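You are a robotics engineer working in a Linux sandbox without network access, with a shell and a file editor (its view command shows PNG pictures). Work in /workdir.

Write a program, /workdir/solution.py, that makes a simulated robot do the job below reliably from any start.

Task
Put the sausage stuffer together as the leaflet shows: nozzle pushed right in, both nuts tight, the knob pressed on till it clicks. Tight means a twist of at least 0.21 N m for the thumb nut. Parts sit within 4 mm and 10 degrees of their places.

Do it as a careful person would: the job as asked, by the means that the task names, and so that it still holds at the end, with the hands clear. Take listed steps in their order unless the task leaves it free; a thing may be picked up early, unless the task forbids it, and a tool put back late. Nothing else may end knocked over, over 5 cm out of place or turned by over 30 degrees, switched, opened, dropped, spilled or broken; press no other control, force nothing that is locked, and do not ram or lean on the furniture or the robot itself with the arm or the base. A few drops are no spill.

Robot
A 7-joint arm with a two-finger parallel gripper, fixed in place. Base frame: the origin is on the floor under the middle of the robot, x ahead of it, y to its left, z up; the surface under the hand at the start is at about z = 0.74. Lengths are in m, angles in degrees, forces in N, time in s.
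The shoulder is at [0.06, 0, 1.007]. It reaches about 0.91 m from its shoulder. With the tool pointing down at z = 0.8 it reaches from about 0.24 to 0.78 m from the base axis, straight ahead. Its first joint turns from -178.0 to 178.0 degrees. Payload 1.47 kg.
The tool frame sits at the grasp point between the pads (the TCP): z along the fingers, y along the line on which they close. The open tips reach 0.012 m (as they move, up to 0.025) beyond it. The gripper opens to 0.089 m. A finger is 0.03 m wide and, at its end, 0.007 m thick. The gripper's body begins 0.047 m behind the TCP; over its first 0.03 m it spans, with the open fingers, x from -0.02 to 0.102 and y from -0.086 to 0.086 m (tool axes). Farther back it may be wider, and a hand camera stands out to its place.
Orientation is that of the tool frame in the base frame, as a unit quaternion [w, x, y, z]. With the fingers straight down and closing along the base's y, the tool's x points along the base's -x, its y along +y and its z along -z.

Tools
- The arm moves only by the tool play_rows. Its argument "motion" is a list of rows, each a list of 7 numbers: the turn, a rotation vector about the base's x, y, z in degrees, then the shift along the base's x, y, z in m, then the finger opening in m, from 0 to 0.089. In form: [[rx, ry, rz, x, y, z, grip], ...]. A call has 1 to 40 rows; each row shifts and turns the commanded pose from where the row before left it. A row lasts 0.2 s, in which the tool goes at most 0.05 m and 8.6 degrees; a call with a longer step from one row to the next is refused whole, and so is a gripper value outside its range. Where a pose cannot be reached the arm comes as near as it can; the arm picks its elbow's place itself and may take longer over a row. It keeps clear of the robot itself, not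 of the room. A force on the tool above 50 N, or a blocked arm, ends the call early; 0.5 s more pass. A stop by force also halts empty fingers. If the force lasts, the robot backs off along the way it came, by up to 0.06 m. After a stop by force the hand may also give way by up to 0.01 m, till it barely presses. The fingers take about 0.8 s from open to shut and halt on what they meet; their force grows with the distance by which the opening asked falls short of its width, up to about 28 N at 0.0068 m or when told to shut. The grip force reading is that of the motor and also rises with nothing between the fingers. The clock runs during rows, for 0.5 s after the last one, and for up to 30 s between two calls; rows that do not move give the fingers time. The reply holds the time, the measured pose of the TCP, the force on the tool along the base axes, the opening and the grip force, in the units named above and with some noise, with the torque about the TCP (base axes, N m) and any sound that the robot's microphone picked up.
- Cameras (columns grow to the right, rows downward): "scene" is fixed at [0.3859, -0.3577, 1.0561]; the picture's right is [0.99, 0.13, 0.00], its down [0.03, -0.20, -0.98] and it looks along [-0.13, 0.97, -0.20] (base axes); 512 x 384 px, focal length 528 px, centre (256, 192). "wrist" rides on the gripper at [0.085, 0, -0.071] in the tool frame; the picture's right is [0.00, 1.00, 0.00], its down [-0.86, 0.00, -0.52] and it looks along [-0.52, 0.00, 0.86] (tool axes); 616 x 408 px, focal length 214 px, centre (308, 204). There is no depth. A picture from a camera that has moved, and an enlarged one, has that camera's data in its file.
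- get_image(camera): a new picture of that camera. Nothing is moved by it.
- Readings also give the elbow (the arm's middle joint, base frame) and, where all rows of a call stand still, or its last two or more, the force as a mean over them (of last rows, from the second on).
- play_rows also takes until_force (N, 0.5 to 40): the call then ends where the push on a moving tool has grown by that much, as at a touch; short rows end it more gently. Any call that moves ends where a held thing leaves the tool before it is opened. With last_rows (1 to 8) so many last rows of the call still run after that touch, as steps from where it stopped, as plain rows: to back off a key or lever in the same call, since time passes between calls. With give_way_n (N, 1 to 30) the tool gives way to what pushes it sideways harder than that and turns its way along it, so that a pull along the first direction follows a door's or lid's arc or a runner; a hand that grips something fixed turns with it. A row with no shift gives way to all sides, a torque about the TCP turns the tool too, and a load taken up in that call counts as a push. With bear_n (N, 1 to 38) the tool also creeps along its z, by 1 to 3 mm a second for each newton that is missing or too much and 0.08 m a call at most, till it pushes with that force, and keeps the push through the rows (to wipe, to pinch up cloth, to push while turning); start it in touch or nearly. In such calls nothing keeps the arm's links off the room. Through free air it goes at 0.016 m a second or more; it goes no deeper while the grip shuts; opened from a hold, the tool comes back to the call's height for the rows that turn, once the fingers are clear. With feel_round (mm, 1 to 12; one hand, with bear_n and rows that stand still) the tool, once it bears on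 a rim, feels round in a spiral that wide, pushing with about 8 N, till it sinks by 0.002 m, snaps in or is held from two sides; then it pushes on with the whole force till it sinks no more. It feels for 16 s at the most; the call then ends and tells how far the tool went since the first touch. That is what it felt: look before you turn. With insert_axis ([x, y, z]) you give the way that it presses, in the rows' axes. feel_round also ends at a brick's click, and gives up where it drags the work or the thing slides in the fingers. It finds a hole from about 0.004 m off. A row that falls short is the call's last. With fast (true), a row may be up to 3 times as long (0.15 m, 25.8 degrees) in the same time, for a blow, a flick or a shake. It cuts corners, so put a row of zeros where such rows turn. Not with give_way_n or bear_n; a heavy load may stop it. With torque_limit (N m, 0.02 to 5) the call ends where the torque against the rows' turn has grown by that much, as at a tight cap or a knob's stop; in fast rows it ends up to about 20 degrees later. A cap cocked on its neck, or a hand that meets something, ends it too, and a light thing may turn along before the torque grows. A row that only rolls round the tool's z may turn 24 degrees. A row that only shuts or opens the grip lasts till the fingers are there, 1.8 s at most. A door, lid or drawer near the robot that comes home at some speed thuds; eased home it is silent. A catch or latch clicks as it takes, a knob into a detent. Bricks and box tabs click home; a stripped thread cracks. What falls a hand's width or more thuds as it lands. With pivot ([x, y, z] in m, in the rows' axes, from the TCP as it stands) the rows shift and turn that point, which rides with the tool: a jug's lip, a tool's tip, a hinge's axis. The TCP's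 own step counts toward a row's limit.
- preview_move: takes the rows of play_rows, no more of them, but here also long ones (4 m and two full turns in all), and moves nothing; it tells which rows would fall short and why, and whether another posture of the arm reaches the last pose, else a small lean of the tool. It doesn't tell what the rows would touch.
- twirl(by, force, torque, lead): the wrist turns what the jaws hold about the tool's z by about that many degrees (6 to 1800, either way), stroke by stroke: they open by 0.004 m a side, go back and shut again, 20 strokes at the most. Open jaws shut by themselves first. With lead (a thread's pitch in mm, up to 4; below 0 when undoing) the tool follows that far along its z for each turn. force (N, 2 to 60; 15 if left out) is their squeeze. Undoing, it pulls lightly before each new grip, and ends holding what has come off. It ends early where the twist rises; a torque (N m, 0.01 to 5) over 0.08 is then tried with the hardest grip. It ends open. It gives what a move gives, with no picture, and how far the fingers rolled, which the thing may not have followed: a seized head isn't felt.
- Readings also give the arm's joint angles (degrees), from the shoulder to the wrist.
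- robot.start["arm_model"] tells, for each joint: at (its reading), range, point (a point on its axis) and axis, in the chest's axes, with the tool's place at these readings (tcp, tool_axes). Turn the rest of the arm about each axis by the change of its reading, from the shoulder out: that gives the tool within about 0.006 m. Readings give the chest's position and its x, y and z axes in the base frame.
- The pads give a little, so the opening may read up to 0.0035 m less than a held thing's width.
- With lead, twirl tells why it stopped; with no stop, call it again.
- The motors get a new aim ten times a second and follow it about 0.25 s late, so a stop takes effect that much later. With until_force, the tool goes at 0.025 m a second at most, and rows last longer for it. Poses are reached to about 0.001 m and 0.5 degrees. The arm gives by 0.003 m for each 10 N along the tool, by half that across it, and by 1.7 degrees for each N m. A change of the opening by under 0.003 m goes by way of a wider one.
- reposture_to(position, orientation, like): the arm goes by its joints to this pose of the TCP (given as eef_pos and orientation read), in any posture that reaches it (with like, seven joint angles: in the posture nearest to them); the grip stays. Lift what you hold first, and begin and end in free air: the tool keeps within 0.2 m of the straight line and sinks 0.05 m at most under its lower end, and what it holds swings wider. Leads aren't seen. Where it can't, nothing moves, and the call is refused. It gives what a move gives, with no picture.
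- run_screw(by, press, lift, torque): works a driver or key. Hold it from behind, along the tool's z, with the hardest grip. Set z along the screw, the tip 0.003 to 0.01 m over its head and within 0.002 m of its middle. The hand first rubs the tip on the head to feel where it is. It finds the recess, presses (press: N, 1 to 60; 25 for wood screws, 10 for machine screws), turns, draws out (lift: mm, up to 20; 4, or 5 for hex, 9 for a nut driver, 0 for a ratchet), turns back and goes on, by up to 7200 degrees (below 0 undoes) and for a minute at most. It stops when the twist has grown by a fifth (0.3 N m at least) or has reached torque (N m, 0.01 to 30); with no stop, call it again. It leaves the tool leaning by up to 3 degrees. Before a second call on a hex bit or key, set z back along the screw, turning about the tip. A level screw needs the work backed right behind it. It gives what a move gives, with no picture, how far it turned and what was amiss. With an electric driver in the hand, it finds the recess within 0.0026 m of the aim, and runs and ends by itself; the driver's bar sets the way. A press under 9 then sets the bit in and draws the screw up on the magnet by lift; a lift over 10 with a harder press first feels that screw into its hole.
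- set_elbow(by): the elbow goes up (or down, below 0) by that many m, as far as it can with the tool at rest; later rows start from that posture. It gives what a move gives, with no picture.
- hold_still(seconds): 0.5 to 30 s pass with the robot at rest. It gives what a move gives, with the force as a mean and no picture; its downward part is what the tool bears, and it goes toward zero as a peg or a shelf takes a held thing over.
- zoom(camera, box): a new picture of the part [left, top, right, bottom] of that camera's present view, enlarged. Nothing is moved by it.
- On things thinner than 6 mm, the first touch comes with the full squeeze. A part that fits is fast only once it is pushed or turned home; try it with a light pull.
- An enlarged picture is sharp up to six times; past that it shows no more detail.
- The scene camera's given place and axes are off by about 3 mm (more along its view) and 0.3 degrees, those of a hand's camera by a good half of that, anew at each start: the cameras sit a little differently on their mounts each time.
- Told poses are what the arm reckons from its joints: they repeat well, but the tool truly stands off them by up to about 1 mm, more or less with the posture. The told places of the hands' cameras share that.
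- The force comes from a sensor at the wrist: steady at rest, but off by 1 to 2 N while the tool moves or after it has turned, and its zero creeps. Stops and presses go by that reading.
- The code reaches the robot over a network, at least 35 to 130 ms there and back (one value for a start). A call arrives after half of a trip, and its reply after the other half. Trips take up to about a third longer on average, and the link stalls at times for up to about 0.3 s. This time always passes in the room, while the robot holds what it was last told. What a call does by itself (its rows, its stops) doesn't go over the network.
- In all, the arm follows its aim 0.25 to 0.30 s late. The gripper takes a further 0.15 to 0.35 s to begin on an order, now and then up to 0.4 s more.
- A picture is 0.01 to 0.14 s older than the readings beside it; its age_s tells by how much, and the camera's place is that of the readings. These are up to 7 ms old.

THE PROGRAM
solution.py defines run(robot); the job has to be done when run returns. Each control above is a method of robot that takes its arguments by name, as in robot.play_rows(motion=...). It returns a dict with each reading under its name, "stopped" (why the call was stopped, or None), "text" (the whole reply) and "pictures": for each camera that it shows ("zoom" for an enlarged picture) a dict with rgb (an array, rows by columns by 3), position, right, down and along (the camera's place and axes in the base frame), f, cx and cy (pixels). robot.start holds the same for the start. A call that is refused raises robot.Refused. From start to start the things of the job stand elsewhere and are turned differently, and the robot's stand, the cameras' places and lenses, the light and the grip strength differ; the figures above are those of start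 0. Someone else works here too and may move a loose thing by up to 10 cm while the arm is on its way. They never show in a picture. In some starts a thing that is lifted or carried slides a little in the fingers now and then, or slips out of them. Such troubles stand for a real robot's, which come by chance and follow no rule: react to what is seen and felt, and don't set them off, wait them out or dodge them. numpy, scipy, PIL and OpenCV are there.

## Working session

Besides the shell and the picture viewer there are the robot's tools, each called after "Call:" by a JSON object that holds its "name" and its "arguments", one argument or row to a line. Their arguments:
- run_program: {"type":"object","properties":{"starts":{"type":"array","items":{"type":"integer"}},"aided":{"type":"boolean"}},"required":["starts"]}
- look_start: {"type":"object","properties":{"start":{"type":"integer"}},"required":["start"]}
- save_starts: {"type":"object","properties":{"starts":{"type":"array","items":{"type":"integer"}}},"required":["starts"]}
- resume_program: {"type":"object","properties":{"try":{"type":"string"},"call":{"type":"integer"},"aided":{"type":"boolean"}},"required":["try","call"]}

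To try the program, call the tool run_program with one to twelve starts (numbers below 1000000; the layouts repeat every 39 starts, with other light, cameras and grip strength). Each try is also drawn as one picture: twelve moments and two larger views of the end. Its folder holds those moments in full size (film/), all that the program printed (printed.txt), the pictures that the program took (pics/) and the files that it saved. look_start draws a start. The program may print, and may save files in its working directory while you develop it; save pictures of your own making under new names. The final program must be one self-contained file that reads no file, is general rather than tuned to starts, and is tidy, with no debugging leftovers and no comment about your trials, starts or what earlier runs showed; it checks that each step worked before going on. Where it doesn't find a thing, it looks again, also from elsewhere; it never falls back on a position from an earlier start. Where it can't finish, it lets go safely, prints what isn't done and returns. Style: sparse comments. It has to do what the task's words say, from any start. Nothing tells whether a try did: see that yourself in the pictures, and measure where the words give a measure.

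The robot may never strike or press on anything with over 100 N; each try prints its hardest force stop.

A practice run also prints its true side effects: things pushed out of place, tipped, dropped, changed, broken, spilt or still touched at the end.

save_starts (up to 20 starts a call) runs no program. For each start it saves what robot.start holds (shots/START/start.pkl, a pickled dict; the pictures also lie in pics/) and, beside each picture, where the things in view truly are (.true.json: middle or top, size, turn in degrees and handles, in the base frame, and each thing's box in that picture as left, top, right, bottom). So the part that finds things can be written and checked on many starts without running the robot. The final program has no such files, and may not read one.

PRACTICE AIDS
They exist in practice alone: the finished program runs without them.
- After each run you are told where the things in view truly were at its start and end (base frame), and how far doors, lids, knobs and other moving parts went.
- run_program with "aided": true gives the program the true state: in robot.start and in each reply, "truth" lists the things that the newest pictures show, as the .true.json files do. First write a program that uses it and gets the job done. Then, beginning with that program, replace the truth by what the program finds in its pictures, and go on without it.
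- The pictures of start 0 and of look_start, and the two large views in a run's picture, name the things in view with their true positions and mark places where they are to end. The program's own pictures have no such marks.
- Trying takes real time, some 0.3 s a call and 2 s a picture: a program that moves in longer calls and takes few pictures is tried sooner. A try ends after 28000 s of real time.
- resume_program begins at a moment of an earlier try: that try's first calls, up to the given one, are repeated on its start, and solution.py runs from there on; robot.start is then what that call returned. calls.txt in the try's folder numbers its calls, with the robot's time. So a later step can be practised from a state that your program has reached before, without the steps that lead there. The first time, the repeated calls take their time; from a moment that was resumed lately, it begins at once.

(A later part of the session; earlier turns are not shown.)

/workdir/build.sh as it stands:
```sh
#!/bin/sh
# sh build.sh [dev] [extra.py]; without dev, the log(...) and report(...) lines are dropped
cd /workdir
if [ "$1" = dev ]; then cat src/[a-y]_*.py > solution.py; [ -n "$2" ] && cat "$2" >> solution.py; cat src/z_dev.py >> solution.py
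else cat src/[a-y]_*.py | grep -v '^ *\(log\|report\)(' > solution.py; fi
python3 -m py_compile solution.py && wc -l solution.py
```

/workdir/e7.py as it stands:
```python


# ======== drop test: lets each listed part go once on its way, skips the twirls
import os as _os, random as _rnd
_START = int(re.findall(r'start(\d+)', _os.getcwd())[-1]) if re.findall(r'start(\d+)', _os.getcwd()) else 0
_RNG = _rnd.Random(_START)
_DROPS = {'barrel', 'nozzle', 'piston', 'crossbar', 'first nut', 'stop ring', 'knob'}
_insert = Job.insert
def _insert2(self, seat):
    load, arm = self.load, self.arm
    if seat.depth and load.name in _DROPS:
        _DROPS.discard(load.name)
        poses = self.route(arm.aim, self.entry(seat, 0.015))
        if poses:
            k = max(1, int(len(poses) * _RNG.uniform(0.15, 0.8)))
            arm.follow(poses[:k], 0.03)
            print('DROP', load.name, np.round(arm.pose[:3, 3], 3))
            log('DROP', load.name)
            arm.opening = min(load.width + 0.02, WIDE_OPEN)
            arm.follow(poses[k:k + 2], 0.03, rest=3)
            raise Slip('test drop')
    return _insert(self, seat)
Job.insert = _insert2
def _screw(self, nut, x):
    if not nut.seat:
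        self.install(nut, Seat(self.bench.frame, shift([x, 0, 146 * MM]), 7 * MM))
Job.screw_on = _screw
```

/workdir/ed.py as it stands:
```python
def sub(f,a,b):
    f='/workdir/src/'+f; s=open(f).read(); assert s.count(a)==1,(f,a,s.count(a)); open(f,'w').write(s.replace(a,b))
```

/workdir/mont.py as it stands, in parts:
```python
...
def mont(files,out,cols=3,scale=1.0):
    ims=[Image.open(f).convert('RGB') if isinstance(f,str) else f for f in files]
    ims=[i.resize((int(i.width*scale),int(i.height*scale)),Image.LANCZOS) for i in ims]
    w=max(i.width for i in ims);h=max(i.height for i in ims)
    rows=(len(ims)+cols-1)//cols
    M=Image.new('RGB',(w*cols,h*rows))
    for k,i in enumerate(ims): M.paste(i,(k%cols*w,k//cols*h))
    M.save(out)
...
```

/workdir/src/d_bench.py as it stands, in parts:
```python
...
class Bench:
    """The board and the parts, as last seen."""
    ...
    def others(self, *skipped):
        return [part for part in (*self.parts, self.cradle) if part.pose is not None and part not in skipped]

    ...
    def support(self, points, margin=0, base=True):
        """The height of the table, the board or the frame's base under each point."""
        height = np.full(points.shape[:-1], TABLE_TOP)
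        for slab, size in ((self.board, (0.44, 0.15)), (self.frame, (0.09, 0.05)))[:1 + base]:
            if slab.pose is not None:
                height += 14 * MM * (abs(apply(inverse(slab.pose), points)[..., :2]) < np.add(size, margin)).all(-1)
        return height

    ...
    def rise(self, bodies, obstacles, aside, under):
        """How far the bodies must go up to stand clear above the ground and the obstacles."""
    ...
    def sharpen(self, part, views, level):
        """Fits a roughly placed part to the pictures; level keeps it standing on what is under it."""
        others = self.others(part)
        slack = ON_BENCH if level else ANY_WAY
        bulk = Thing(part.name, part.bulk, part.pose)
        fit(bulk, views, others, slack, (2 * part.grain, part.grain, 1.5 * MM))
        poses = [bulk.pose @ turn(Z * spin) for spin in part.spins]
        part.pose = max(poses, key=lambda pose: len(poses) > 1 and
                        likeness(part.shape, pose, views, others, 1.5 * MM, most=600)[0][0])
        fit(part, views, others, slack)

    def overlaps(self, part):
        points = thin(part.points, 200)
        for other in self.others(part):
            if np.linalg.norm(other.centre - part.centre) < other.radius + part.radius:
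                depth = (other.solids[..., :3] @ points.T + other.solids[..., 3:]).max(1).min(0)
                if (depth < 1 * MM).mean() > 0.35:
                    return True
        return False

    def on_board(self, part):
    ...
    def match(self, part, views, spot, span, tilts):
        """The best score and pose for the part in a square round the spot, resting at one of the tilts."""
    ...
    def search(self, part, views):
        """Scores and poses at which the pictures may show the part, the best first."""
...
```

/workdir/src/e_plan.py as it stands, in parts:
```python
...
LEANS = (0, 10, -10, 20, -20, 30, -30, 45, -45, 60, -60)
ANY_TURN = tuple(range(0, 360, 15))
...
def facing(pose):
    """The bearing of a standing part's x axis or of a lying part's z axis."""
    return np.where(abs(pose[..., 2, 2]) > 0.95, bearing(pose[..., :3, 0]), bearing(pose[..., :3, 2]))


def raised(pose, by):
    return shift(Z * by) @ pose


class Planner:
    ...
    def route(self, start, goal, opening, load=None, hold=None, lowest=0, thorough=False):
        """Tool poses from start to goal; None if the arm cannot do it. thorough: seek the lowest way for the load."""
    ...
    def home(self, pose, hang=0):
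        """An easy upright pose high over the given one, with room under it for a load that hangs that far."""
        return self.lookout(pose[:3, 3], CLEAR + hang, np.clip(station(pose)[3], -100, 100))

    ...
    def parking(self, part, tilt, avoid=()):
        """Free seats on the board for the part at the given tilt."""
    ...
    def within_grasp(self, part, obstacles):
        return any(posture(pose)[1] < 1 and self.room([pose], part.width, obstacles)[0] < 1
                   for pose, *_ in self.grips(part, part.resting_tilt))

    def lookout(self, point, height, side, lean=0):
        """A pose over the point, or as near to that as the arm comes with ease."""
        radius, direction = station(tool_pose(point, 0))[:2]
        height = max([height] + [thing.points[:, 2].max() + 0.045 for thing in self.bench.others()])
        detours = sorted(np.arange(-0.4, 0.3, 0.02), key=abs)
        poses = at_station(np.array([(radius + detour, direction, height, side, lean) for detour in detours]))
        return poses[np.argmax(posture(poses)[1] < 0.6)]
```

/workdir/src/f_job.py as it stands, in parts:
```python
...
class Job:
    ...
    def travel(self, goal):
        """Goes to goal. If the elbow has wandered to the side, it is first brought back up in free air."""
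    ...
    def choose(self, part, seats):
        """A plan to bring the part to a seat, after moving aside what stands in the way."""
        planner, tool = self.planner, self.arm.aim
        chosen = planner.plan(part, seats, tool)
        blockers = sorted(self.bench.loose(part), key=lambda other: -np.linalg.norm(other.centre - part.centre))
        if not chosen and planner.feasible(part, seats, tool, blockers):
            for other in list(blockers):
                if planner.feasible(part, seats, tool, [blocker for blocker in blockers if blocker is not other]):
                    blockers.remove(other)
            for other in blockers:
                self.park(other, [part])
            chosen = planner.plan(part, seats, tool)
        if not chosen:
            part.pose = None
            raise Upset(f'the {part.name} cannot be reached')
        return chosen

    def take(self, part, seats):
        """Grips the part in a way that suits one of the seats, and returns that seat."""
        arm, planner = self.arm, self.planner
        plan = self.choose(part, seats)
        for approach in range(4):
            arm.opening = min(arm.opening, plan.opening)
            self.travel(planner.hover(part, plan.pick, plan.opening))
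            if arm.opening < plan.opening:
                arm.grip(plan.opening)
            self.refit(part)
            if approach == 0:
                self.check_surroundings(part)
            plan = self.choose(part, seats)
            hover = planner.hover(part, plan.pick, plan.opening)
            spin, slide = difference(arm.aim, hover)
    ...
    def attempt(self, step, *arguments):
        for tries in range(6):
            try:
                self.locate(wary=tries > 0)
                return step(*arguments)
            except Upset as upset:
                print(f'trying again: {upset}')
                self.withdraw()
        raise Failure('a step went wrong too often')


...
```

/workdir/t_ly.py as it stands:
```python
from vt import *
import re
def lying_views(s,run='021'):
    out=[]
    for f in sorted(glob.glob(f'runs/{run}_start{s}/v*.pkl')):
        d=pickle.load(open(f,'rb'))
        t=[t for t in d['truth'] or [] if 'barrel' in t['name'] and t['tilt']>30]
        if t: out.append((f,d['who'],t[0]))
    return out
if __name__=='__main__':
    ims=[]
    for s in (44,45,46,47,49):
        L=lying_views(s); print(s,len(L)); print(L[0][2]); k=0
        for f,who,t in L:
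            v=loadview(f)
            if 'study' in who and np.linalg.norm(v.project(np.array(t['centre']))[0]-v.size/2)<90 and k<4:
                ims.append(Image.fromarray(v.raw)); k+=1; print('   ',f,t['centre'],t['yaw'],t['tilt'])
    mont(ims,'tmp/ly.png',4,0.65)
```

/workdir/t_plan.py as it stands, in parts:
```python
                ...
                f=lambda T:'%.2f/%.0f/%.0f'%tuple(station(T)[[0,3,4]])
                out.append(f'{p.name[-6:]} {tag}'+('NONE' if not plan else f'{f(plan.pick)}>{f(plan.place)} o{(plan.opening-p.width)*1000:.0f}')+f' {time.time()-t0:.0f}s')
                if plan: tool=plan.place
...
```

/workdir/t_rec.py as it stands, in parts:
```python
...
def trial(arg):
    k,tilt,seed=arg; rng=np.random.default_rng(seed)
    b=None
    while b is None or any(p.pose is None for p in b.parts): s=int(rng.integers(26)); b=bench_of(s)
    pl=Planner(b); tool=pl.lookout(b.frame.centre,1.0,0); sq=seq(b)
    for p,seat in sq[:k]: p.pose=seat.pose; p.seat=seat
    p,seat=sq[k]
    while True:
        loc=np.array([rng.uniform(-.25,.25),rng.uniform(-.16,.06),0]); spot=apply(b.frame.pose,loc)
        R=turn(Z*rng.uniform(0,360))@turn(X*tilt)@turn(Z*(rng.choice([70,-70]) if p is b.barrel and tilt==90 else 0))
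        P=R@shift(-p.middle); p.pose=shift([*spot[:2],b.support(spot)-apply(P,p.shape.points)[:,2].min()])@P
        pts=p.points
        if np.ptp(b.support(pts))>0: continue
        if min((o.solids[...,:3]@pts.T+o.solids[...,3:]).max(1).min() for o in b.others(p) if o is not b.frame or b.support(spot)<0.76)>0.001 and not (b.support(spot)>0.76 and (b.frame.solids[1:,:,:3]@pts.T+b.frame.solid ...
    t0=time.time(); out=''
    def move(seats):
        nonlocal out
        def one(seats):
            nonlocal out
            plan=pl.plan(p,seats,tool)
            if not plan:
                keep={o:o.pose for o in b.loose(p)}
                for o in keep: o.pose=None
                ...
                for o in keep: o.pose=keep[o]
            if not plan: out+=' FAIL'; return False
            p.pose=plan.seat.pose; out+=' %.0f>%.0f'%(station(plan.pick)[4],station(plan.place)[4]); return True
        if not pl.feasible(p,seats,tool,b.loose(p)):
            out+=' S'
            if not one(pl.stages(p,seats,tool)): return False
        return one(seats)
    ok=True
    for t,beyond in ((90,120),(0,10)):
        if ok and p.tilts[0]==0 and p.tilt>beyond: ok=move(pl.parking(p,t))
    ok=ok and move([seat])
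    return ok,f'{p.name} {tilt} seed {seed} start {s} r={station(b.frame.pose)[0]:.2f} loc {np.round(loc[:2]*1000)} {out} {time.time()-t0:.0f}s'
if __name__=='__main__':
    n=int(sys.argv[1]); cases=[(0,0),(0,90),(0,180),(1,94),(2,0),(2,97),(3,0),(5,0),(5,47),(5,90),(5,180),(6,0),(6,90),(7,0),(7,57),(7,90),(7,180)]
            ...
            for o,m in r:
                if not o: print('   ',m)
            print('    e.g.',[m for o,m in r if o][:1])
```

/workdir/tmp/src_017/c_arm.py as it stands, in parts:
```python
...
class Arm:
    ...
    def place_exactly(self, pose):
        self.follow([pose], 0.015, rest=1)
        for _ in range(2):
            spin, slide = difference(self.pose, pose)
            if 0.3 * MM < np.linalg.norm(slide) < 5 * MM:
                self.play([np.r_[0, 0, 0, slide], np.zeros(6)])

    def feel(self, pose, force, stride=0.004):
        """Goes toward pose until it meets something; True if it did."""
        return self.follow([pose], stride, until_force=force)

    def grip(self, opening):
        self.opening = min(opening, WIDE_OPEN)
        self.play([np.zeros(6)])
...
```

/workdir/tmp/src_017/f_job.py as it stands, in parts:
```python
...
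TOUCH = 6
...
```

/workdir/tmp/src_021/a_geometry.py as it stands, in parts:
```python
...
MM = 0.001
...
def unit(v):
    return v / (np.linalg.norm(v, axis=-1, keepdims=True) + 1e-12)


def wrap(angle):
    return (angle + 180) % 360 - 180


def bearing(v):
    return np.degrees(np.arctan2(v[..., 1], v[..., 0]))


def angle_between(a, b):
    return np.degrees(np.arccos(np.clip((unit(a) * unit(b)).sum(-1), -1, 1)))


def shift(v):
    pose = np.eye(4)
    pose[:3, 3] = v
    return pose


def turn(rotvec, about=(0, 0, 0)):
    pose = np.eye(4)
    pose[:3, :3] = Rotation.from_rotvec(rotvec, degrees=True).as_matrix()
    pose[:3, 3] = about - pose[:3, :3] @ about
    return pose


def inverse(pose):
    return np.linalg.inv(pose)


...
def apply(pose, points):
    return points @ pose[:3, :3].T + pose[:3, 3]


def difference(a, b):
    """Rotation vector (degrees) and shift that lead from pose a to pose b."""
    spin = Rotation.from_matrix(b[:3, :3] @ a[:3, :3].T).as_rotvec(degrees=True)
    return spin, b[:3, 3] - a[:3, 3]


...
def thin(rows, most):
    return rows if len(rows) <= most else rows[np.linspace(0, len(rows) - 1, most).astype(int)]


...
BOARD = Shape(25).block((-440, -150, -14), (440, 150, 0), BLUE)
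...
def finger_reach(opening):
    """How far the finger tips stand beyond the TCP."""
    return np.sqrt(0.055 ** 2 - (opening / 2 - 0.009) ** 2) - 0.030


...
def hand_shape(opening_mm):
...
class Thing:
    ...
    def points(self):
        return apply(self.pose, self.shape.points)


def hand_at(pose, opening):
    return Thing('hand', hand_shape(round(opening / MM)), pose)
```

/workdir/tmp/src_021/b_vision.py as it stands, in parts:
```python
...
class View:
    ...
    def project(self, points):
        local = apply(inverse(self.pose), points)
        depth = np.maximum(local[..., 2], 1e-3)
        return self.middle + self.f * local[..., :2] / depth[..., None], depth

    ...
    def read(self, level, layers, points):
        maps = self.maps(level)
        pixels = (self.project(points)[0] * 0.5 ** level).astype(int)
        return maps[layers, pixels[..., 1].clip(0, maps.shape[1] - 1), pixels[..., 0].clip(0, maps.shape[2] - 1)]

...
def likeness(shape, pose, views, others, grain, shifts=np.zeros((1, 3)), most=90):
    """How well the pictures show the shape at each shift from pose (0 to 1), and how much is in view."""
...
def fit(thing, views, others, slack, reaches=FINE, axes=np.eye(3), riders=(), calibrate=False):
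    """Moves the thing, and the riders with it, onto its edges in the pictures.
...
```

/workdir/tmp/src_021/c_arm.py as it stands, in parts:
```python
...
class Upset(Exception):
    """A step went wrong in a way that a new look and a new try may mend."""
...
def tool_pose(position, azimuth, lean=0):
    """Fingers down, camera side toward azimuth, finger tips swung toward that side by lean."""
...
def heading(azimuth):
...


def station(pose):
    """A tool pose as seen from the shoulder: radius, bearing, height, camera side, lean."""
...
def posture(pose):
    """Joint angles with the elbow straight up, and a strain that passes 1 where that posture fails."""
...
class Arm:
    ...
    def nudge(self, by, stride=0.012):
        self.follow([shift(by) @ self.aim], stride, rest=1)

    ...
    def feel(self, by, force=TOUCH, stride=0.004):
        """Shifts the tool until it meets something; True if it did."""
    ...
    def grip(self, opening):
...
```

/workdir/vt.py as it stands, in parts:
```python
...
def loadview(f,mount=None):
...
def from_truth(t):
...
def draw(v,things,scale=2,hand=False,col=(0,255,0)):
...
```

```bash
cd /workdir && python3 - <<'EOF'
from ed import sub
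sub('d_bench.py','''    def overlaps(self, part):
        points = thin(part.points, 200)
        for other in self.others(part):
            if np.linalg.norm(other.centre - part.centre) < other.radius + part.radius:
                depth = (other.solids[..., :3] @ points.T + other.solids[..., 3:]).max(1).min(0)
                if (depth < 1 * MM).mean() > 0.35:
                    return True
        return False
''','''    def gaps(self, points, skipped):
        """About how far each point lies outside the things other than the skipped one."""
        solids = np.concatenate([BOARD.solids @ inverse(self.board.pose), *(other.solids for other in self.others(skipped))])
        return (solids[..., :3] @ points.T + solids[..., 3:]).max(1)
''')
EOF
git diff 2>/dev/null | head -1; cp tmp/src_021/d_bench.py /tmp/d_old.py; python3 - <<'EOF'
import os; os.chdir('/workdir')
from ed import sub
sub('d_bench.py','''    def gaps(self, points, skipped):
        """About how far each point lies outside the things other than the skipped one."""
        solids = np.concatenate([BOARD.solids @ inverse(self.board.pose), *(other.solids for other in self.others(skipped))])
        return (solids[..., :3] @ points.T + solids[..., 3:]).max(1)
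''','''    def overlaps(self, part):
        points = thin(part.points, 200)
        return any((other.gaps(points) < 1 * MM).mean() > 0.35 for other in self.others(part))
''')
sub('a_geometry.py','''        return apply(self.pose, self.shape.points)

''','''        return apply(self.pose, self.shape.points)

    def gaps(self, points):
        """About how far outside this thing each point lies."""
        solids = self.solids
        return (solids[..., :3] @ points.T + solids[..., 3:]).max(1).min(0)

''')
sub('e_plan.py','''    def lookout(self''','''    def pushes(self, part):
        """Shifts that would slide the part to a spot where it can be taken, the safest first."""
        bench, now, points = self.bench, part.pose, thin(part.points, 300)
        rolls = abs(now[2, 2]) < 0.9
        choices = []
        for way in heading(np.array(ANY_TURN) + facing(now)):
            for length in np.arange(0.01, 0.2, 0.01):
                if min(thing.gaps(points + way * length).min() for thing in (bench.board, *bench.others(part))) < -3 * MM:
                    break
                edge = abs(apply(inverse(bench.board.pose), part.centre + way * length)[1])
                if edge < 0.12 and round(length / 0.01) % 3 == 1 and length > 0.02:
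                    choices.append((length + edge + 0.3 * rolls * np.linalg.norm(np.cross(way, now[:3, 2])), *way * length))
        for _, *by in sorted(choices):
            part.pose = shift(by) @ now
            free, part.pose = self.within_grasp(part, bench.others(part)), now
            if free:
                yield np.array(by)

    def shove(self, part):
        """Where to set the shut fingers and how to shift them, to push the part into the open; or None."""
        obstacles, corners = self.bench.others(part), hand_shape(0).edges[:, 0]
        for by in self.pushes(part):
            way, offsets = unit(by), part.points - part.centre
            behind = -(offsets[abs(offsets @ np.cross(Z, way)) < 0.016] @ way).min() + 0.025
            for lean, azimuth in product(LEANS[:9], bearing(way) + np.array([0, 180, 90, -90])):
                start = tool_pose(part.centre - way * behind, azimuth, lean) @ shift(-Z * finger_reach(0))
                start = raised(start, part.points[:, 2].min() + 3 * MM - apply(start, corners)[:, 2].min())
                poses = np.array([shift((by + 0.015 * way) * share) @ start for share in np.linspace(0, 1, 8)])
                hover = self.hover(part, start, 0)
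                if posture(poses)[1].max() < 1 and self.bench.rise([hand_at(start, 0)], [part], 3 * MM, MM) <= 0 \\
                        and all(self.bench.rise([hand_at(pose, 0)], obstacles, 3 * MM, MM) <= 0 for pose in poses) \\
                        and self.route(self.home(hover), hover, 0):
                    return start, by + 0.015 * way
        return None

    def lookout(self''')
sub('f_job.py','''        if not chosen:
            part.pose = None
            raise Upset(f'the {part.name} cannot be reached')
        return chosen
''','''        if not chosen:
            self.dislodge(part)
            raise Upset(f'the {part.name} could not be taken where it lay')
        return chosen

    def dislodge(self, part):
        """Pushes the part into the open, if that can be done. Afterwards it has to be found anew."""
        arm, shove = self.arm, self.planner.shove(part)
        if shove:
            start, by = shove
            hover = self.planner.hover(part, start, 0)
            self.travel(raised(hover, 0.03))
            arm.grip(0)
            if not arm.feel(difference(arm.aim, start)[1]):
                arm.feel(by, 2 * TOUCH)
                arm.nudge(-unit(by) * 5 * MM)
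            arm.nudge(Z * (hover[2, 3] - arm.aim[2, 3]))
        part.pose = None
''')
sub('f_job.py',"for tries in range(6):\n            try:\n                self.locate","for tries in range(8):\n            try:\n                self.locate")
EOF
python3 - <<'EOF'
s=open('/workdir/t_rec.py').read()
s=s.replace("loc=np.array([rng.uniform(-.25,.25),rng.uniform(-.16,.06),0])","loc=np.array([rng.uniform(-.16,.16),rng.uniform(-.12,.085),0])")
s=s.replace("""    ok=True
    for t,beyond in ((90,120),(0,10)):
        if ok and p.tilts[0]==0 and p.tilt>beyond: ok=move(pl.parking(p,t))
    ok=ok and move([seat])
""","""    for _ in range(2):
        ok=True
        for t,beyond in ((90,120),(0,10)):
            if ok and p.tilts[0]==0 and p.tilt>beyond: ok=move(pl.parking(p,t))
        ok=ok and move([seat])
        if ok: break
        t1=time.time(); sh=pl.shove(p)
        if not sh: out+=' NOSHOVE'; break
        out+=' SHOVE %.0fmm lean %.0f %.0fs'%(np.linalg.norm(sh[1])*1000,station(sh[0])[4],time.time()-t1)
        p.pose=shift(sh[1]-0.015*unit(sh[1]))@p.pose; p.pose=raised(p.pose,(b.support(p.points)-p.points[:,2]).max())
""")
s=s.replace("if not o: print('   ',m)","if not o or 'SHOVE' in m: print('   ',o,m)").replace("            print('    e.g.',[m for o,m in r if o][:1])\n","")
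s=s.replace("{np.round(loc[:2]*1000)} {out}","{np.round(loc[:2]*1000)} az {az:.0f} {out}").replace("    t0=time.time(); out=''","    t0=time.time(); out=''; az=wrap(facing(p.pose)-facing(b.frame.pose))")
open('/workdir/t_rec.py','w').write(s)
EOF
OMP_NUM_THREADS=1 timeout 570 python3 t_rec.py 10 "[(1,94),(3,0),(0,90),(2,97),(5,0),(6,90),(7,57)]"
```

```text
== 1 94 10 / 10
    True nozzle 94 seed 5701 start 12 r=0.42 loc [112.  10.] az -109  SB FAIL SHOVE 85mm lean -20 1s 0>4 4s
    True nozzle 94 seed 5703 start 23 r=0.50 loc [ 36. -77.] az 20  SB FAIL SHOVE 85mm lean -10 4s 10>6 9s
    True nozzle 94 seed 5705 start 1 r=0.43 loc [-76.  72.] az -170  SB FAIL SHOVE 55mm lean 0 2sB -10>-6 6s
== 3 0 10 / 10
== 0 90 10 / 10
== 2 97 10 / 10
== 5 0 8 / 10
    False second nut 0 seed 5004 start 0 r=0.61 loc [ -8. -88.] az -86  SB FAIL NOSHOVE 38s
    False second nut 0 seed 5005 start 21 r=0.42 loc [ 10. -67.] az -64  SB FAIL NOSHOVE 29s
== 6 90 7 / 10
    False stop ring 90 seed 10502 start 1 r=0.43 loc [ 10. -87.] az -124  SB FAIL NOSHOVE 24s
    False stop ring 90 seed 10506 start 21 r=0.42 loc [-40. -32.] az 100  SB FAIL NOSHOVE 31s
    False stop ring 90 seed 10508 start 3 r=0.66 loc [-10. -89.] az -86  SB FAIL NOSHOVE 25s
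== 7 57 8 / 10
    False knob 57 seed 9858 start 16 r=0.44 loc [52. 27.] az -161  SB FAIL NOSHOVE 33s
    False knob 57 seed 9859 start 15 r=0.55 loc [ 52. -79.] az 3  SB FAIL NOSHOVE 10s
```

```bash
cd /workdir && cat > t_ly2.py <<'EOF'
from t_ly import *
log=lambda *a:None
def bench_from(v,s):
    b=Bench()
    tr={}
    for f in sorted(glob.glob(f'runs/021_start{s}/v*.pkl'))[:8]:
        for t in pickle.load(open(f,'rb'))['truth'] or []: tr.setdefault(t['name'],t)
    for t in tr.values():
        n=t['name'].split()[-1]
        if n=='board': b.board.pose=from_truth(t).pose
        if n=='frame': b.frame.pose=from_truth(t).pose
        if n=='piston': b.piston.pose=from_truth(t).pose
    if b.board.pose is None: b.board.pose=b.frame.pose@shift([0,-0.03,0])
    if b.board.pose[:3,1]@b.board.pose[:3,3]<0: b.board.pose=b.board.pose@turn(Z*180)
    return b
def pairs(s):
    L=[(f,t) for f,who,t in lying_views(s) if 'study' in who]; out=[]
    for (f,t),(g,u) in zip(L,L[1:]):
        if int(g[-7:-4])-int(f[-7:-4])<=3 and (not out or out[-1][1]!=f):
            vs=[loadview(f),loadview(g)]
            if all(np.linalg.norm(v.project(np.array(t['centre']))[0]-v.size/2)<130 for v in vs): out.append((f,g,t))
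    return out
if __name__=='__main__':
    ims=[]
    for s in (44,45,46,47,49):
        P=pairs(s); print(s,len(P)); last=None
        for f,g,t in P:
            if last is not None and np.linalg.norm(np.subtract(t['centre'],last))<0.003: continue
            last=t['centre']
            vs=[loadview(f),loadview(g)]; b=bench_from(vs[0],s); p=b.barrel; t0=time.time()
            c=np.array(t['centre'])+[0.006,-0.004,0]
            sc,pose=b.match(p,vs,c,8*p.grain,(*p.tilts,68,112)); p.pose=pose
            print(f[-8:],g[-8:],t['centre'],t['tilt'],'->',round(sc,2),None if pose is None else (np.round((p.centre-t['centre'])*1000,1),round(p.tilt,1),np.round(pose[:3,2],2),np.round(-pose[:3,1],2)),f'{time.time()-t0:.0f}s')
            ims+=[draw(v,[p],1) for v in vs]
    mont(ims,'tmp/ly.png',4,0.75)
EOF
OMP_NUM_THREADS=1 python3 t_ly2.py
```

```text
44 7
v046.pkl v048.pkl [0.727, 0.225, 0.779] 90 -> 0 None 2s
v068.pkl v070.pkl [0.607, 0.277, 0.779] 90 -> 0.64 (array([0.9, 0.4, 1.1]), np.float64(100.7), array([ 0.98, -0.04, -0.18]), array([-0.06,  0.85, -0.53])) 2s
v128.pkl v130.pkl [0.61, 0.281, 0.779] 90 -> 0.41 (array([ 2.6, -1. ,  8.1]), np.float64(110.3), array([-0.94, -0.07, -0.35]), array([ 0.34,  0.11, -0.93])) 2s
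v152.pkl v154.pkl [0.612, 0.286, 0.779] 90 -> 0.6 (array([2.7, 2. , 6.2]), np.float64(108.5), array([ 0.89, -0.33, -0.32]), array([ 0.  ,  0.7 , -0.71])) 2s
v175.pkl v177.pkl [0.613, 0.29, 0.779] 90 -> 0.63 (array([2.2, 0.8, 6.1]), np.float64(110.8), array([ 0.84, -0.4 , -0.36]), array([ 0.03,  0.69, -0.72])) 2s
v202.pkl v204.pkl [0.615, 0.294, 0.779] 90 -> 0.65 (array([-0.2,  0.6,  2. ]), np.float64(102.7), array([ 0.85, -0.47, -0.22]), array([ 0.28,  0.78, -0.56])) 2s
45 3
v052.pkl v054.pkl [0.255, 0.553, 0.782] 90 -> 0 None 2s
46 3
v086.pkl v088.pkl [0.112, 0.404, 0.779] 90 -> 0.72 (array([-3.4,  5.4, -5.7]), np.float64(91.7), array([ 0.94,  0.34, -0.03]), array([ 0.11, -0.39, -0.91])) 2s
47 11
v050.pkl v052.pkl [0.076, 0.675, 0.78] 90 -> 0 None 1s
v071.pkl v073.pkl [0.09, 0.625, 0.779] 90 -> 0.61 (array([1.8, 3.4, 9.4]), np.float64(112.2), array([ 0.76,  0.53, -0.38]), array([-0.59,  0.32, -0.74])) 2s
v104.pkl v106.pkl [0.083, 0.61, 0.779] 90 -> 0 None 1s
v139.pkl v141.pkl [0.09, 0.608, 0.779] 90 -> 0.56 (array([ 6.7, -4.9,  8.6]), np.float64(112.5), array([ 0.78,  0.49, -0.38]), array([-0.1 , -0.5 , -0.86])) 1s
v183.pkl v185.pkl [0.556, 0.151, 0.768] 101 -> 0.31 (array([ 4.1,  8.8, 27. ]), np.float64(0.0), array([0., 0., 1.]), array([-0.99,  0.11, -0.  ])) 2s
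49 8
v076.pkl v078.pkl [0.585, 0.321, 0.793] 90 -> 0.41 (array([ 14.8, -10.6,  -7.8]), np.float64(115.9), array([ 0.24,  0.87, -0.44]), array([-0.29, -0.37, -0.88])) 2s
```

View /workdir/tmp/ly.png

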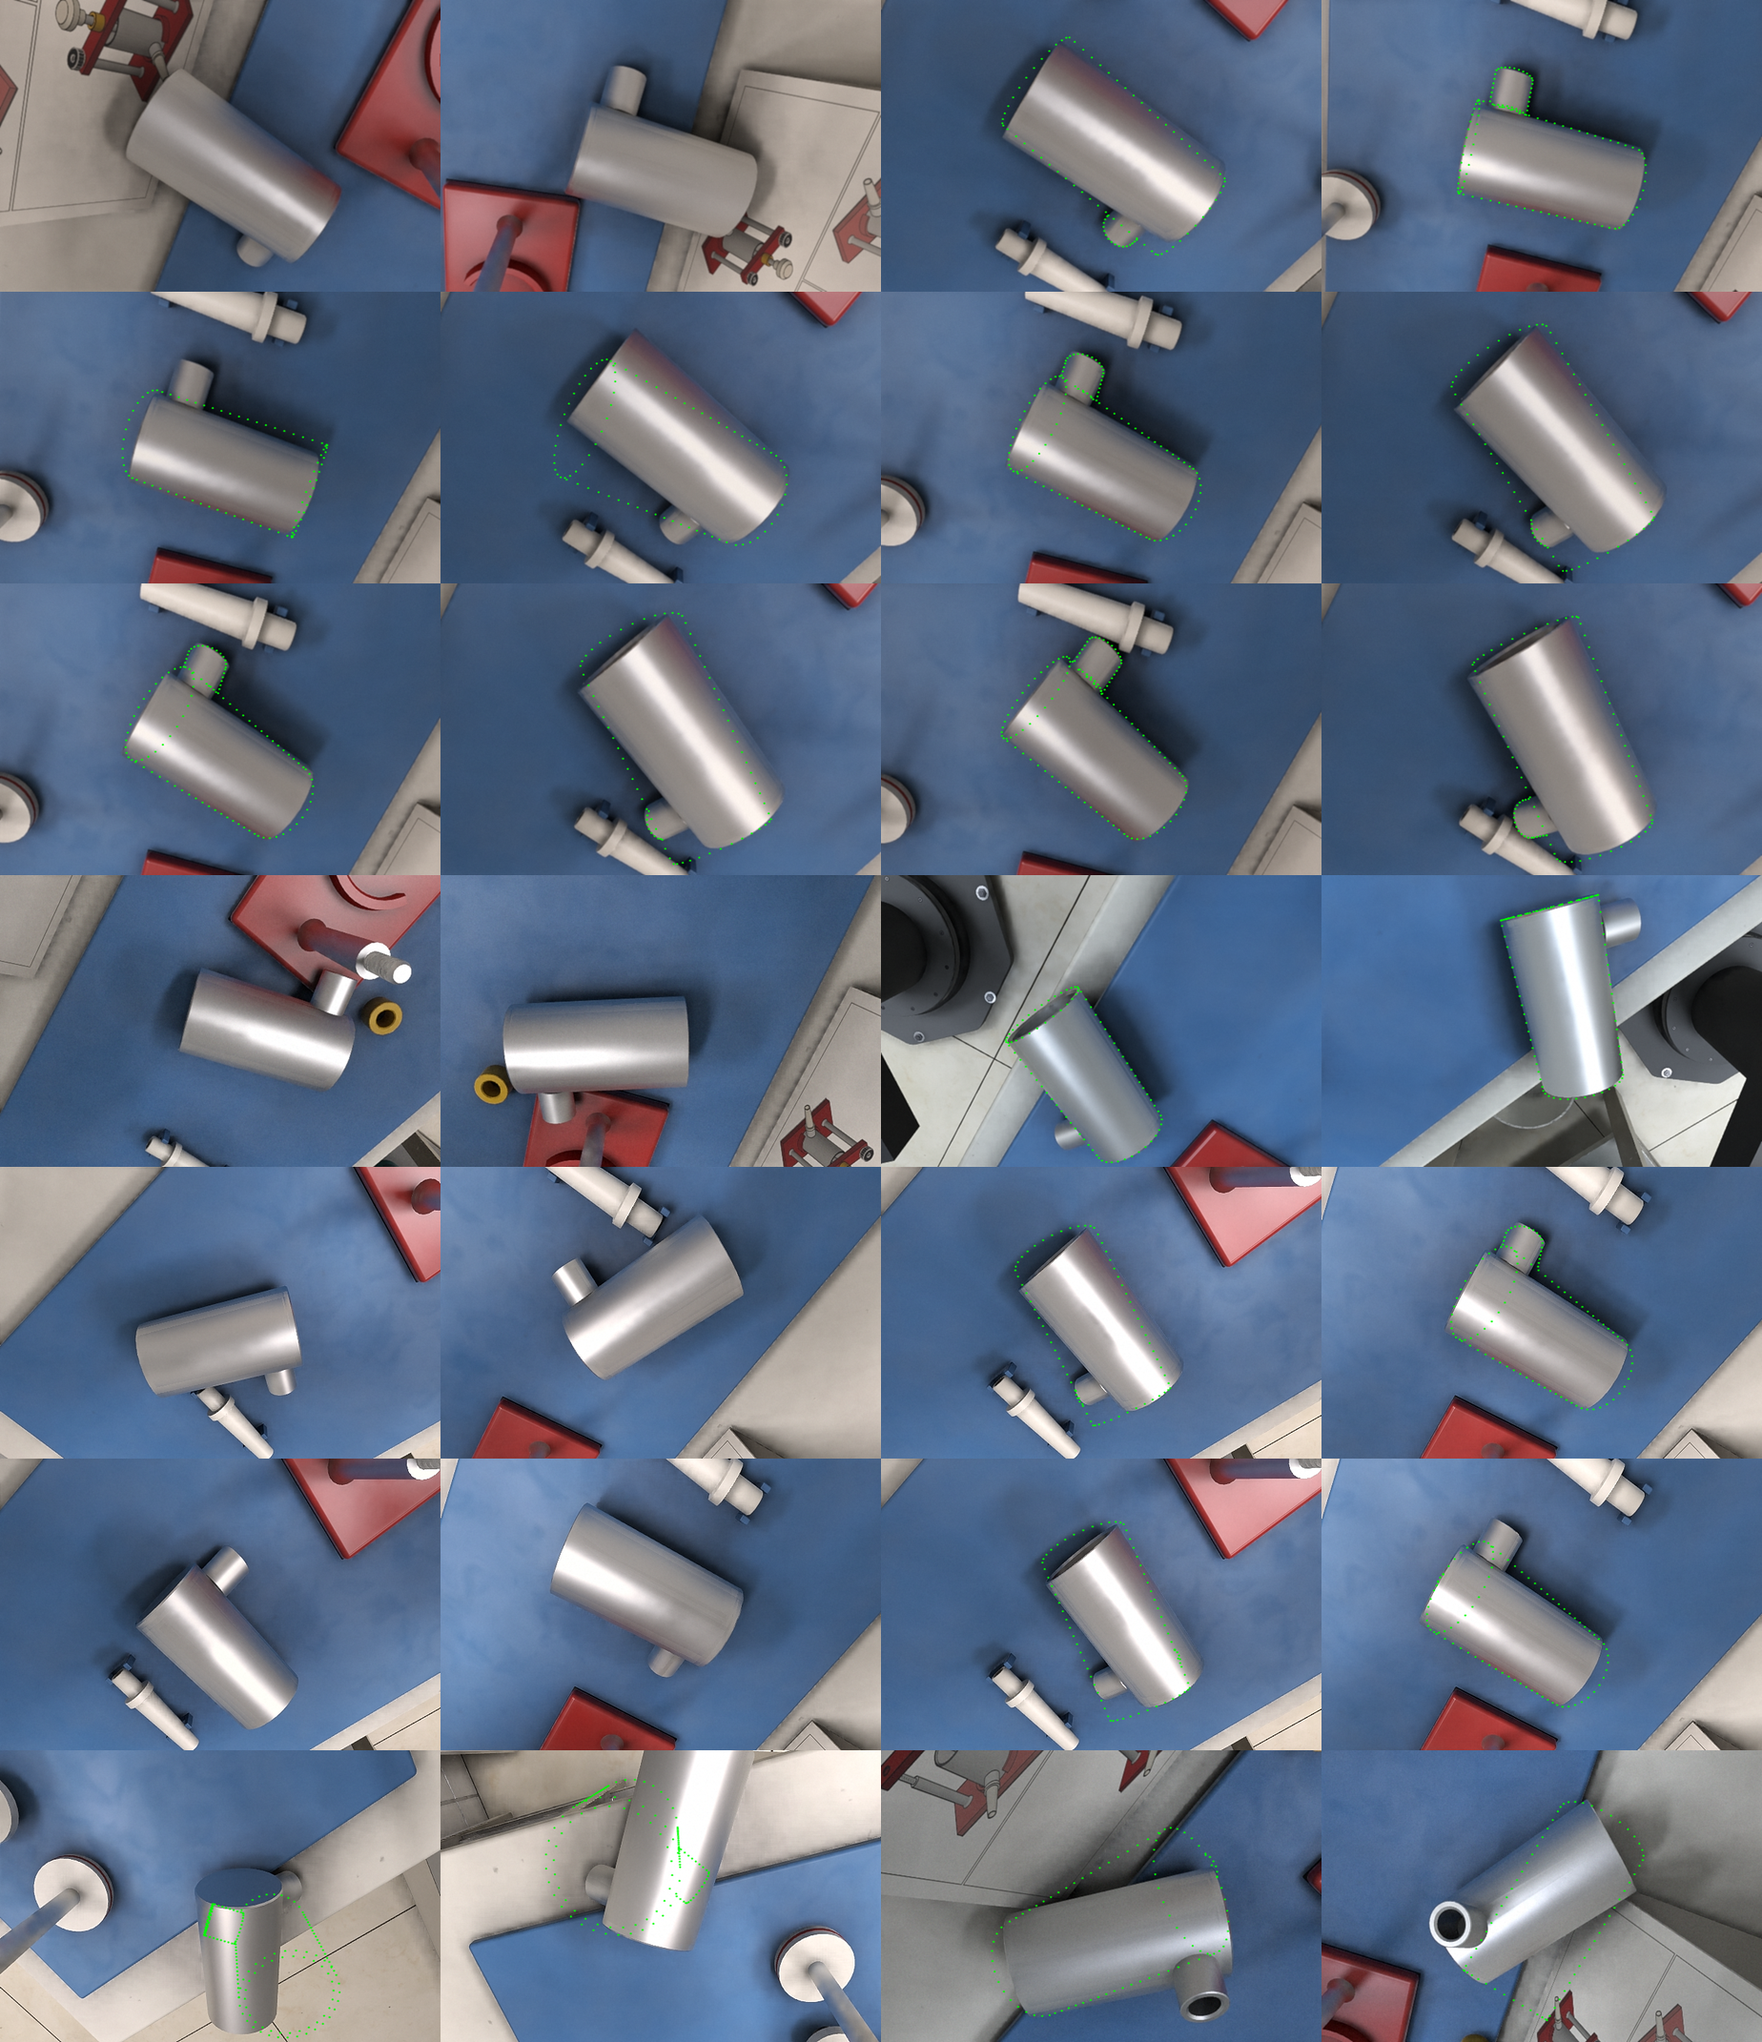

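```bash
cd /workdir && python3 - <<'EOF'
from ed import sub
sub('d_bench.py','''        poses = [bulk.pose @ turn(Z * spin) for spin in part.spins]
        part.pose = max(poses, key=lambda pose: len(poses) > 1 and
                        likeness(part.shape, pose, views, others, 1.5 * MM, most=600)[0][0])
        fit(part, views, others, slack)
''','''        flips = (0, 180) if part.bulk is not part.shape and not level else (0,)
        poses = [bulk.pose @ turn(Z * spin) @ turn(X * flip, bulk.middle) for spin in part.spins for flip in flips]
        poses = [pose for pose in poses if apply(pose, part.shape.points)[:, 2].min() > bulk.points[:, 2].min() - 3 * MM]
        part.pose = max(poses, key=lambda pose: len(poses) > 1 and
                        likeness(part.shape, pose, views, others, 1.5 * MM, most=600)[0][0])
        fit(part, views, others, slack)
''')
EOF
OMP_NUM_THREADS=1 python3 t_ly2.py; python3 -c "
from PIL import Image
im=Image.open('/workdir/tmp/ly.png'); im.resize((im.width*2//3,im.height*2//3),Image.LANCZOS).save('/workdir/tmp/ly.png')"
```

```text
44 7
v046.pkl v048.pkl [0.727, 0.225, 0.779] 90 -> 0.72 (array([-0.1,  0.7,  0.6]), np.float64(90.6), array([ 0.99, -0.15, -0.01]), array([ 0.13,  0.93, -0.34])) 3s
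v068.pkl v070.pkl [0.607, 0.277, 0.779] 90 -> 0.77 (array([0.8, 0.5, 0.6]), np.float64(90.8), array([ 1.  ,  0.03, -0.01]), array([-0.04,  0.94, -0.34])) 3s
v128.pkl v130.pkl [0.61, 0.281, 0.779] 90 -> 0.78 (array([-0.2,  1.3,  1.1]), np.float64(91.0), array([ 1.  , -0.06, -0.02]), array([ 0.05,  0.94, -0.35])) 2s
v152.pkl v154.pkl [0.612, 0.286, 0.779] 90 -> 0.8 (array([0.6, 1.2, 0.8]), np.float64(90.0), array([ 0.98, -0.2 ,  0.  ]), array([ 0.19,  0.93, -0.31])) 3s
v175.pkl v177.pkl [0.613, 0.29, 0.779] 90 -> 0.82 (array([0.6, 0.4, 1.2]), np.float64(89.9), array([ 0.96, -0.27,  0.  ]), array([ 0.25,  0.91, -0.32])) 3s
v202.pkl v204.pkl [0.615, 0.294, 0.779] 90 -> 0.75 (array([-0.1,  0.9,  0.9]), np.float64(90.0), array([ 0.91, -0.41,  0.  ]), array([ 0.39,  0.87, -0.3 ])) 3s
45 3
v052.pkl v054.pkl [0.255, 0.553, 0.782] 90 -> 0.66 (array([-0.2, -0.7,  1.9]), np.float64(90.7), array([ 0.43,  0.9 , -0.01]), array([ 0.9 , -0.43, -0.07])) 2s
46 3
v086.pkl v088.pkl [0.112, 0.404, 0.779] 90 -> 0.59 (array([-0.4,  0.4, -1.1]), np.float64(89.9), array([-0.94, -0.34,  0.  ]), array([ 0.31, -0.85, -0.43])) 2s
47 11
v050.pkl v052.pkl [0.076, 0.675, 0.78] 90 -> 0.72 (array([ 0.6, -0.4,  0.2]), np.float64(90.8), array([-0.35,  0.94, -0.01]), array([-0.91, -0.34, -0.23])) 1s
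v071.pkl v073.pkl [0.09, 0.625, 0.779] 90 -> 0.74 (array([ 0.5, -0.3,  0.8]), np.float64(90.3), array([ 0.71,  0.7 , -0.  ]), array([-0.67,  0.67, -0.33])) 3s
v104.pkl v106.pkl [0.083, 0.61, 0.779] 90 -> 0.7 (array([0. , 0.5, 0.9]), np.float64(90.7), array([-0.66, -0.75, -0.01]), array([ 0.71, -0.61, -0.34])) 2s
v139.pkl v141.pkl [0.09, 0.608, 0.779] 90 -> 0.73 (array([-0.2,  0. ,  0.8]), np.float64(90.0), array([ 0.73,  0.68, -0.  ]), array([-0.65,  0.69, -0.32])) 2s
v183.pkl v185.pkl [0.556, 0.151, 0.768] 101 -> 0.62 (array([-0.2, -1. ,  0.2]), np.float64(102.1), array([ 0.23, -0.95, -0.21]), array([ 0.68,  0.31, -0.66])) 3s
49 8
v076.pkl v078.pkl [0.585, 0.321, 0.793] 90 -> 0.67 (array([ 0.3, -1.2,  0.2]), np.float64(89.2), array([0.6 , 0.8 , 0.01]), array([-0.36,  0.26,  0.89])) 3s
```

View /workdir/tmp/ly.png

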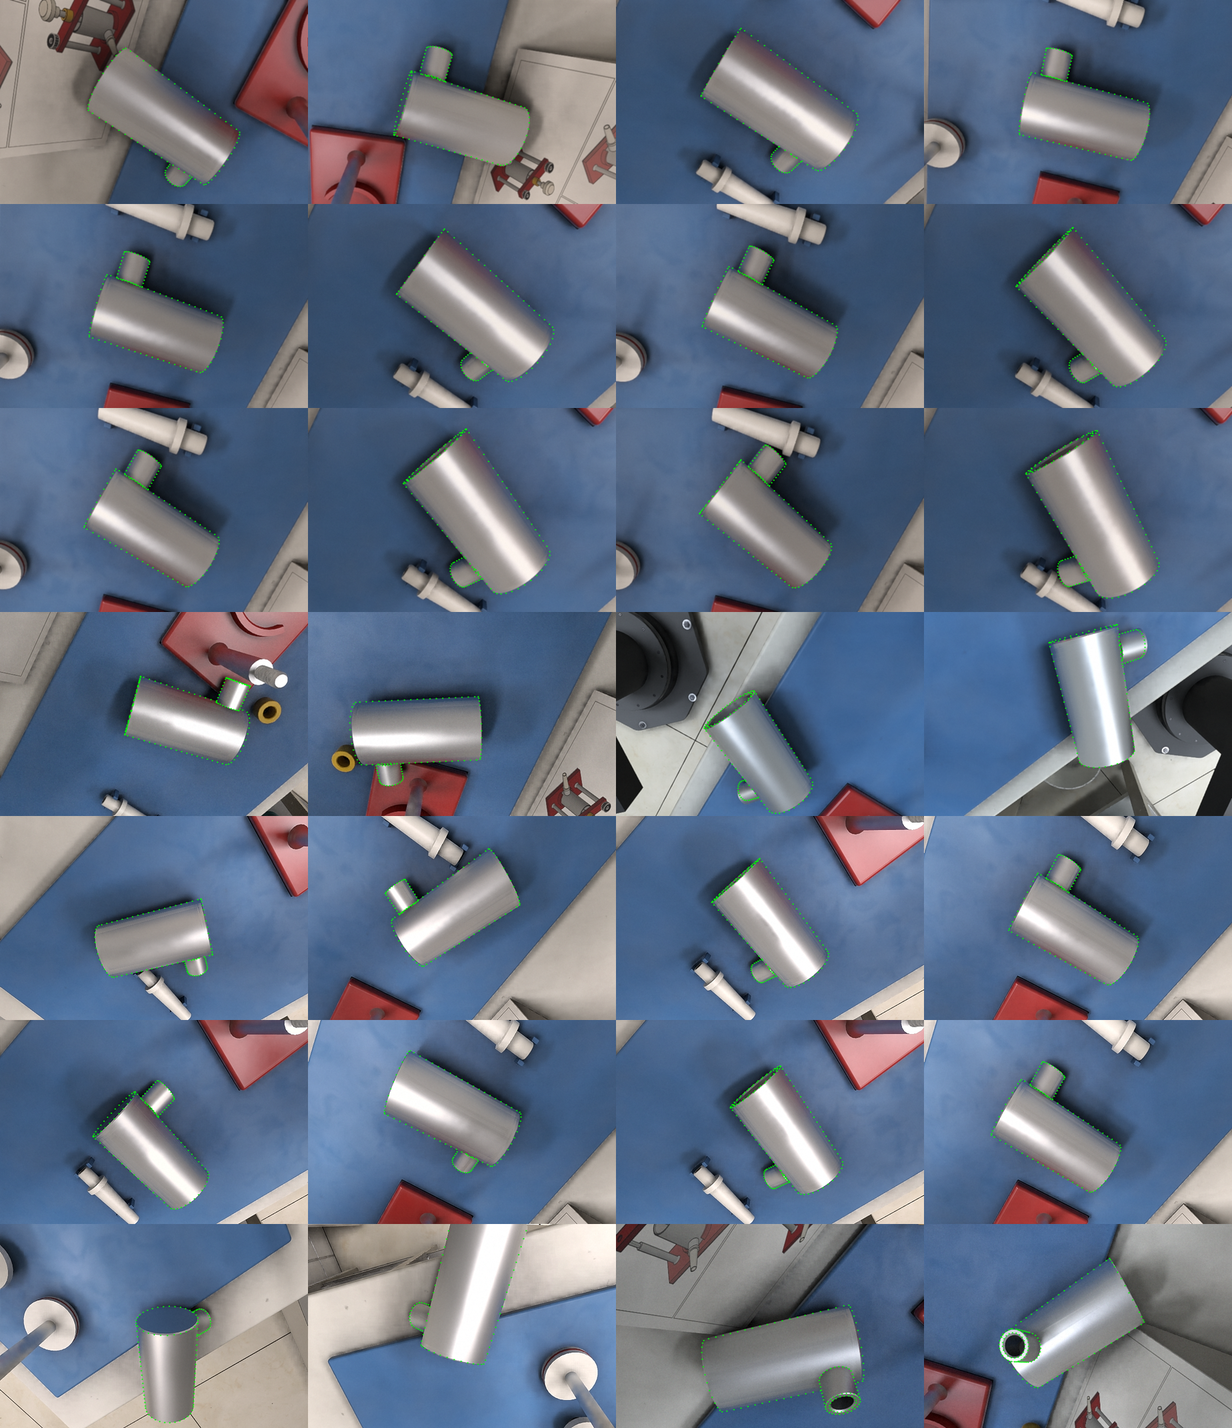

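```bash
cd /workdir && cat > t_ly3.py <<'EOF'
from t_ly2 import *
for s in (44,45,46,47,49):
    fs=sorted(glob.glob(f'runs/021_start{s}/v*.pkl')); groups=[]; prev=False
    for f in fs:
        d=pickle.load(open(f,'rb')); loc=d['who'].startswith('look<locate')
        if loc:
            if not prev: groups.append([])
            groups[-1].append((f,d))
        prev=loc
    n=0
    for g in groups:
        t=[t for f,d in g for t in d['truth'] or [] if 'barrel' in t['name'] and t['tilt']>30]
        if not t or n>2: continue
        n+=1
        vs=[loadview(f) for f,d in g][:4]; b=bench_from(vs[0],s); p=b.barrel; t0=time.time()
        found=b.search(p,vs)
        print(s,g[0][0][-8:],len(g),t[0]['centre'],[(round(sc,2),np.round((apply(P,p.middle)-t[0]['centre'])*1000).tolist(),round(angle_between(P[:3,2],Z))) for sc,P in found[:4]],f'{time.time()-t0:.0f}s')
EOF
OMP_NUM_THREADS=1 python3 t_ly3.py | sed 's/np.float64//g'
```

```text
44 v039.pkl 3 [0.727, 0.225, 0.779] [((0.57), [3.0, 1.0, 1.0], 87), ((0.37), [59.0, 126.0, -14.0], 89), ((0.34), [-22.0, 2.0, 30.0], 0), ((0.33), [-261.0, -24.0, 30.0], 0)] 24s
44 v073.pkl 3 [0.607, 0.277, 0.779] [((0.46), [-1.0, -4.0, 4.0], 101), ((0.38), [178.0, 68.0, -11.0], 85), ((0.36), [-173.0, 173.0, 5.0], 94), ((0.35), [-141.0, -78.0, 30.0], 0)] 32s
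44 v097.pkl 4 [0.607, 0.277, 0.779] [((0.77), [1.0, 0.0, -0.0], 91), ((0.35), [175.0, -267.0, -13.0], 96), ((0.32), [32.0, -446.0, 30.0], 0), ((0.31), [-14.0, -6.0, 30.0], 0)] 31s
45 v037.pkl 3 [0.255, 0.553, 0.782] [((0.31), [-9.0, 32.0, 27.0], 0), ((0.31), [13.0, 219.0, -17.0], 95), ((0.31), [5.0, 225.0, -12.0], 90), ((0.31), [86.0, 145.0, -16.0], 94)] 67s
45 v066.pkl 3 [0.255, 0.553, 0.782] [((0.53), [1.0, 0.0, 5.0], 87), ((0.36), [84.0, 144.0, -13.0], 95), ((0.31), [-7.0, 37.0, 27.0], 0), ((0.3), [365.0, -188.0, 27.0], 0)] 27s
45 v088.pkl 4 [0.255, 0.553, 0.782] [((0.64), [0.0, -1.0, 0.0], 92), ((0.38), [-26.0, -1.0, 27.0], 0), ((0.37), [-357.0, 180.0, 13.0], 0), ((0.31), [23.0, -49.0, 41.0], 0)] 26s
46 v045.pkl 3 [0.112, 0.404, 0.779] [((0.5), [-1.0, -0.0, -0.0], 89), ((0.38), [-12.0, 30.0, 17.0], 91), ((0.35), [-229.0, 186.0, 4.0], 87), ((0.34), [100.0, 351.0, -13.0], 94)] 52s
46 v070.pkl 4 [0.112, 0.404, 0.779] [((0.45), [-6.0, 13.0, -5.0], 89), ((0.36), [575.0, -197.0, 16.0], 0), ((0.36), [395.0, -253.0, -1.0], 90), ((0.34), [82.0, -132.0, 16.0], 0)] 32s
46 v094.pkl 4 [0.112, 0.404, 0.779] [((0.48), [390.0, -262.0, 30.0], 0), ((0.37), [24.0, 23.0, 30.0], 0), ((0.35), [24.0, 5.0, 30.0], 0), ((0.28), [181.0, 14.0, 44.0], 0)] 22s
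47 v043.pkl 3 [0.076, 0.675, 0.78] [((0.68), [-0.0, 1.0, -1.0], 89), ((0.4), [22.0, 2.0, 29.0], 0), ((0.4), [22.0, 1.0, 29.0], 0), ((0.36), [115.0, 104.0, -16.0], 93)] 35s
47 v076.pkl 3 [0.09, 0.625, 0.779] [((0.45), [0.0, -1.0, 9.0], 96), ((0.4), [154.0, -400.0, 4.0], 92), ((0.33), [282.0, -435.0, 30.0], 0), ((0.32), [22.0, 24.0, 30.0], 0)] 33s
47 v109.pkl 3 [0.083, 0.61, 0.779] [((0.77), [-0.0, 0.0, 0.0], 91), ((0.37), [-33.0, 0.0, 30.0], 0), ((0.36), [161.0, -386.0, 3.0], 95), ((0.36), [491.0, -216.0, -16.0], 89)] 35s
49 v041.pkl 3 [0.585, 0.321, 0.793] [((0.57), [13.0, -11.0, -9.0], 89), ((0.39), [50.0, -462.0, -30.0], 92), ((0.33), [-13.0, 319.0, 2.0], 0), ((0.29), [-171.0, -484.0, 16.0], 0)] 22s
49 v064.pkl 4 [0.585, 0.321, 0.793] [((0.39), [5.0, -7.0, -19.0], 87), ((0.38), [-7.0, -662.0, 2.0], 0), ((0.35), [18.0, -14.0, -18.0], 93), ((0.34), [12.0, -673.0, -22.0], 91)] 68s
49 v112.pkl 3 [0.586, 0.321, 0.793] [((0.59), [13.0, -11.0, -11.0], 89), ((0.3), [-23.0, 296.0, 2.0], 0), ((0.29), [-214.0, 303.0, 2.0], 0), ((0.26), [-282.0, -404.0, 16.0], 0)] 22s
```

```bash
cd /workdir && sed -i "s/^_DROPS = .*/_DROPS = set(_RNG.sample(['barrel', 'nozzle', 'piston', 'crossbar', 'first nut', 'second nut', 'stop ring', 'knob'], 4))/; s/_RNG.uniform(0.15, 0.8)/_RNG.uniform(0.1, 0.9)/; s/0\.03)$/0.025)/; s/0\.03, rest=3/0.025, rest=3/" e7.py && sh build.sh dev e7.py
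```

```text
1786 solution.py
```

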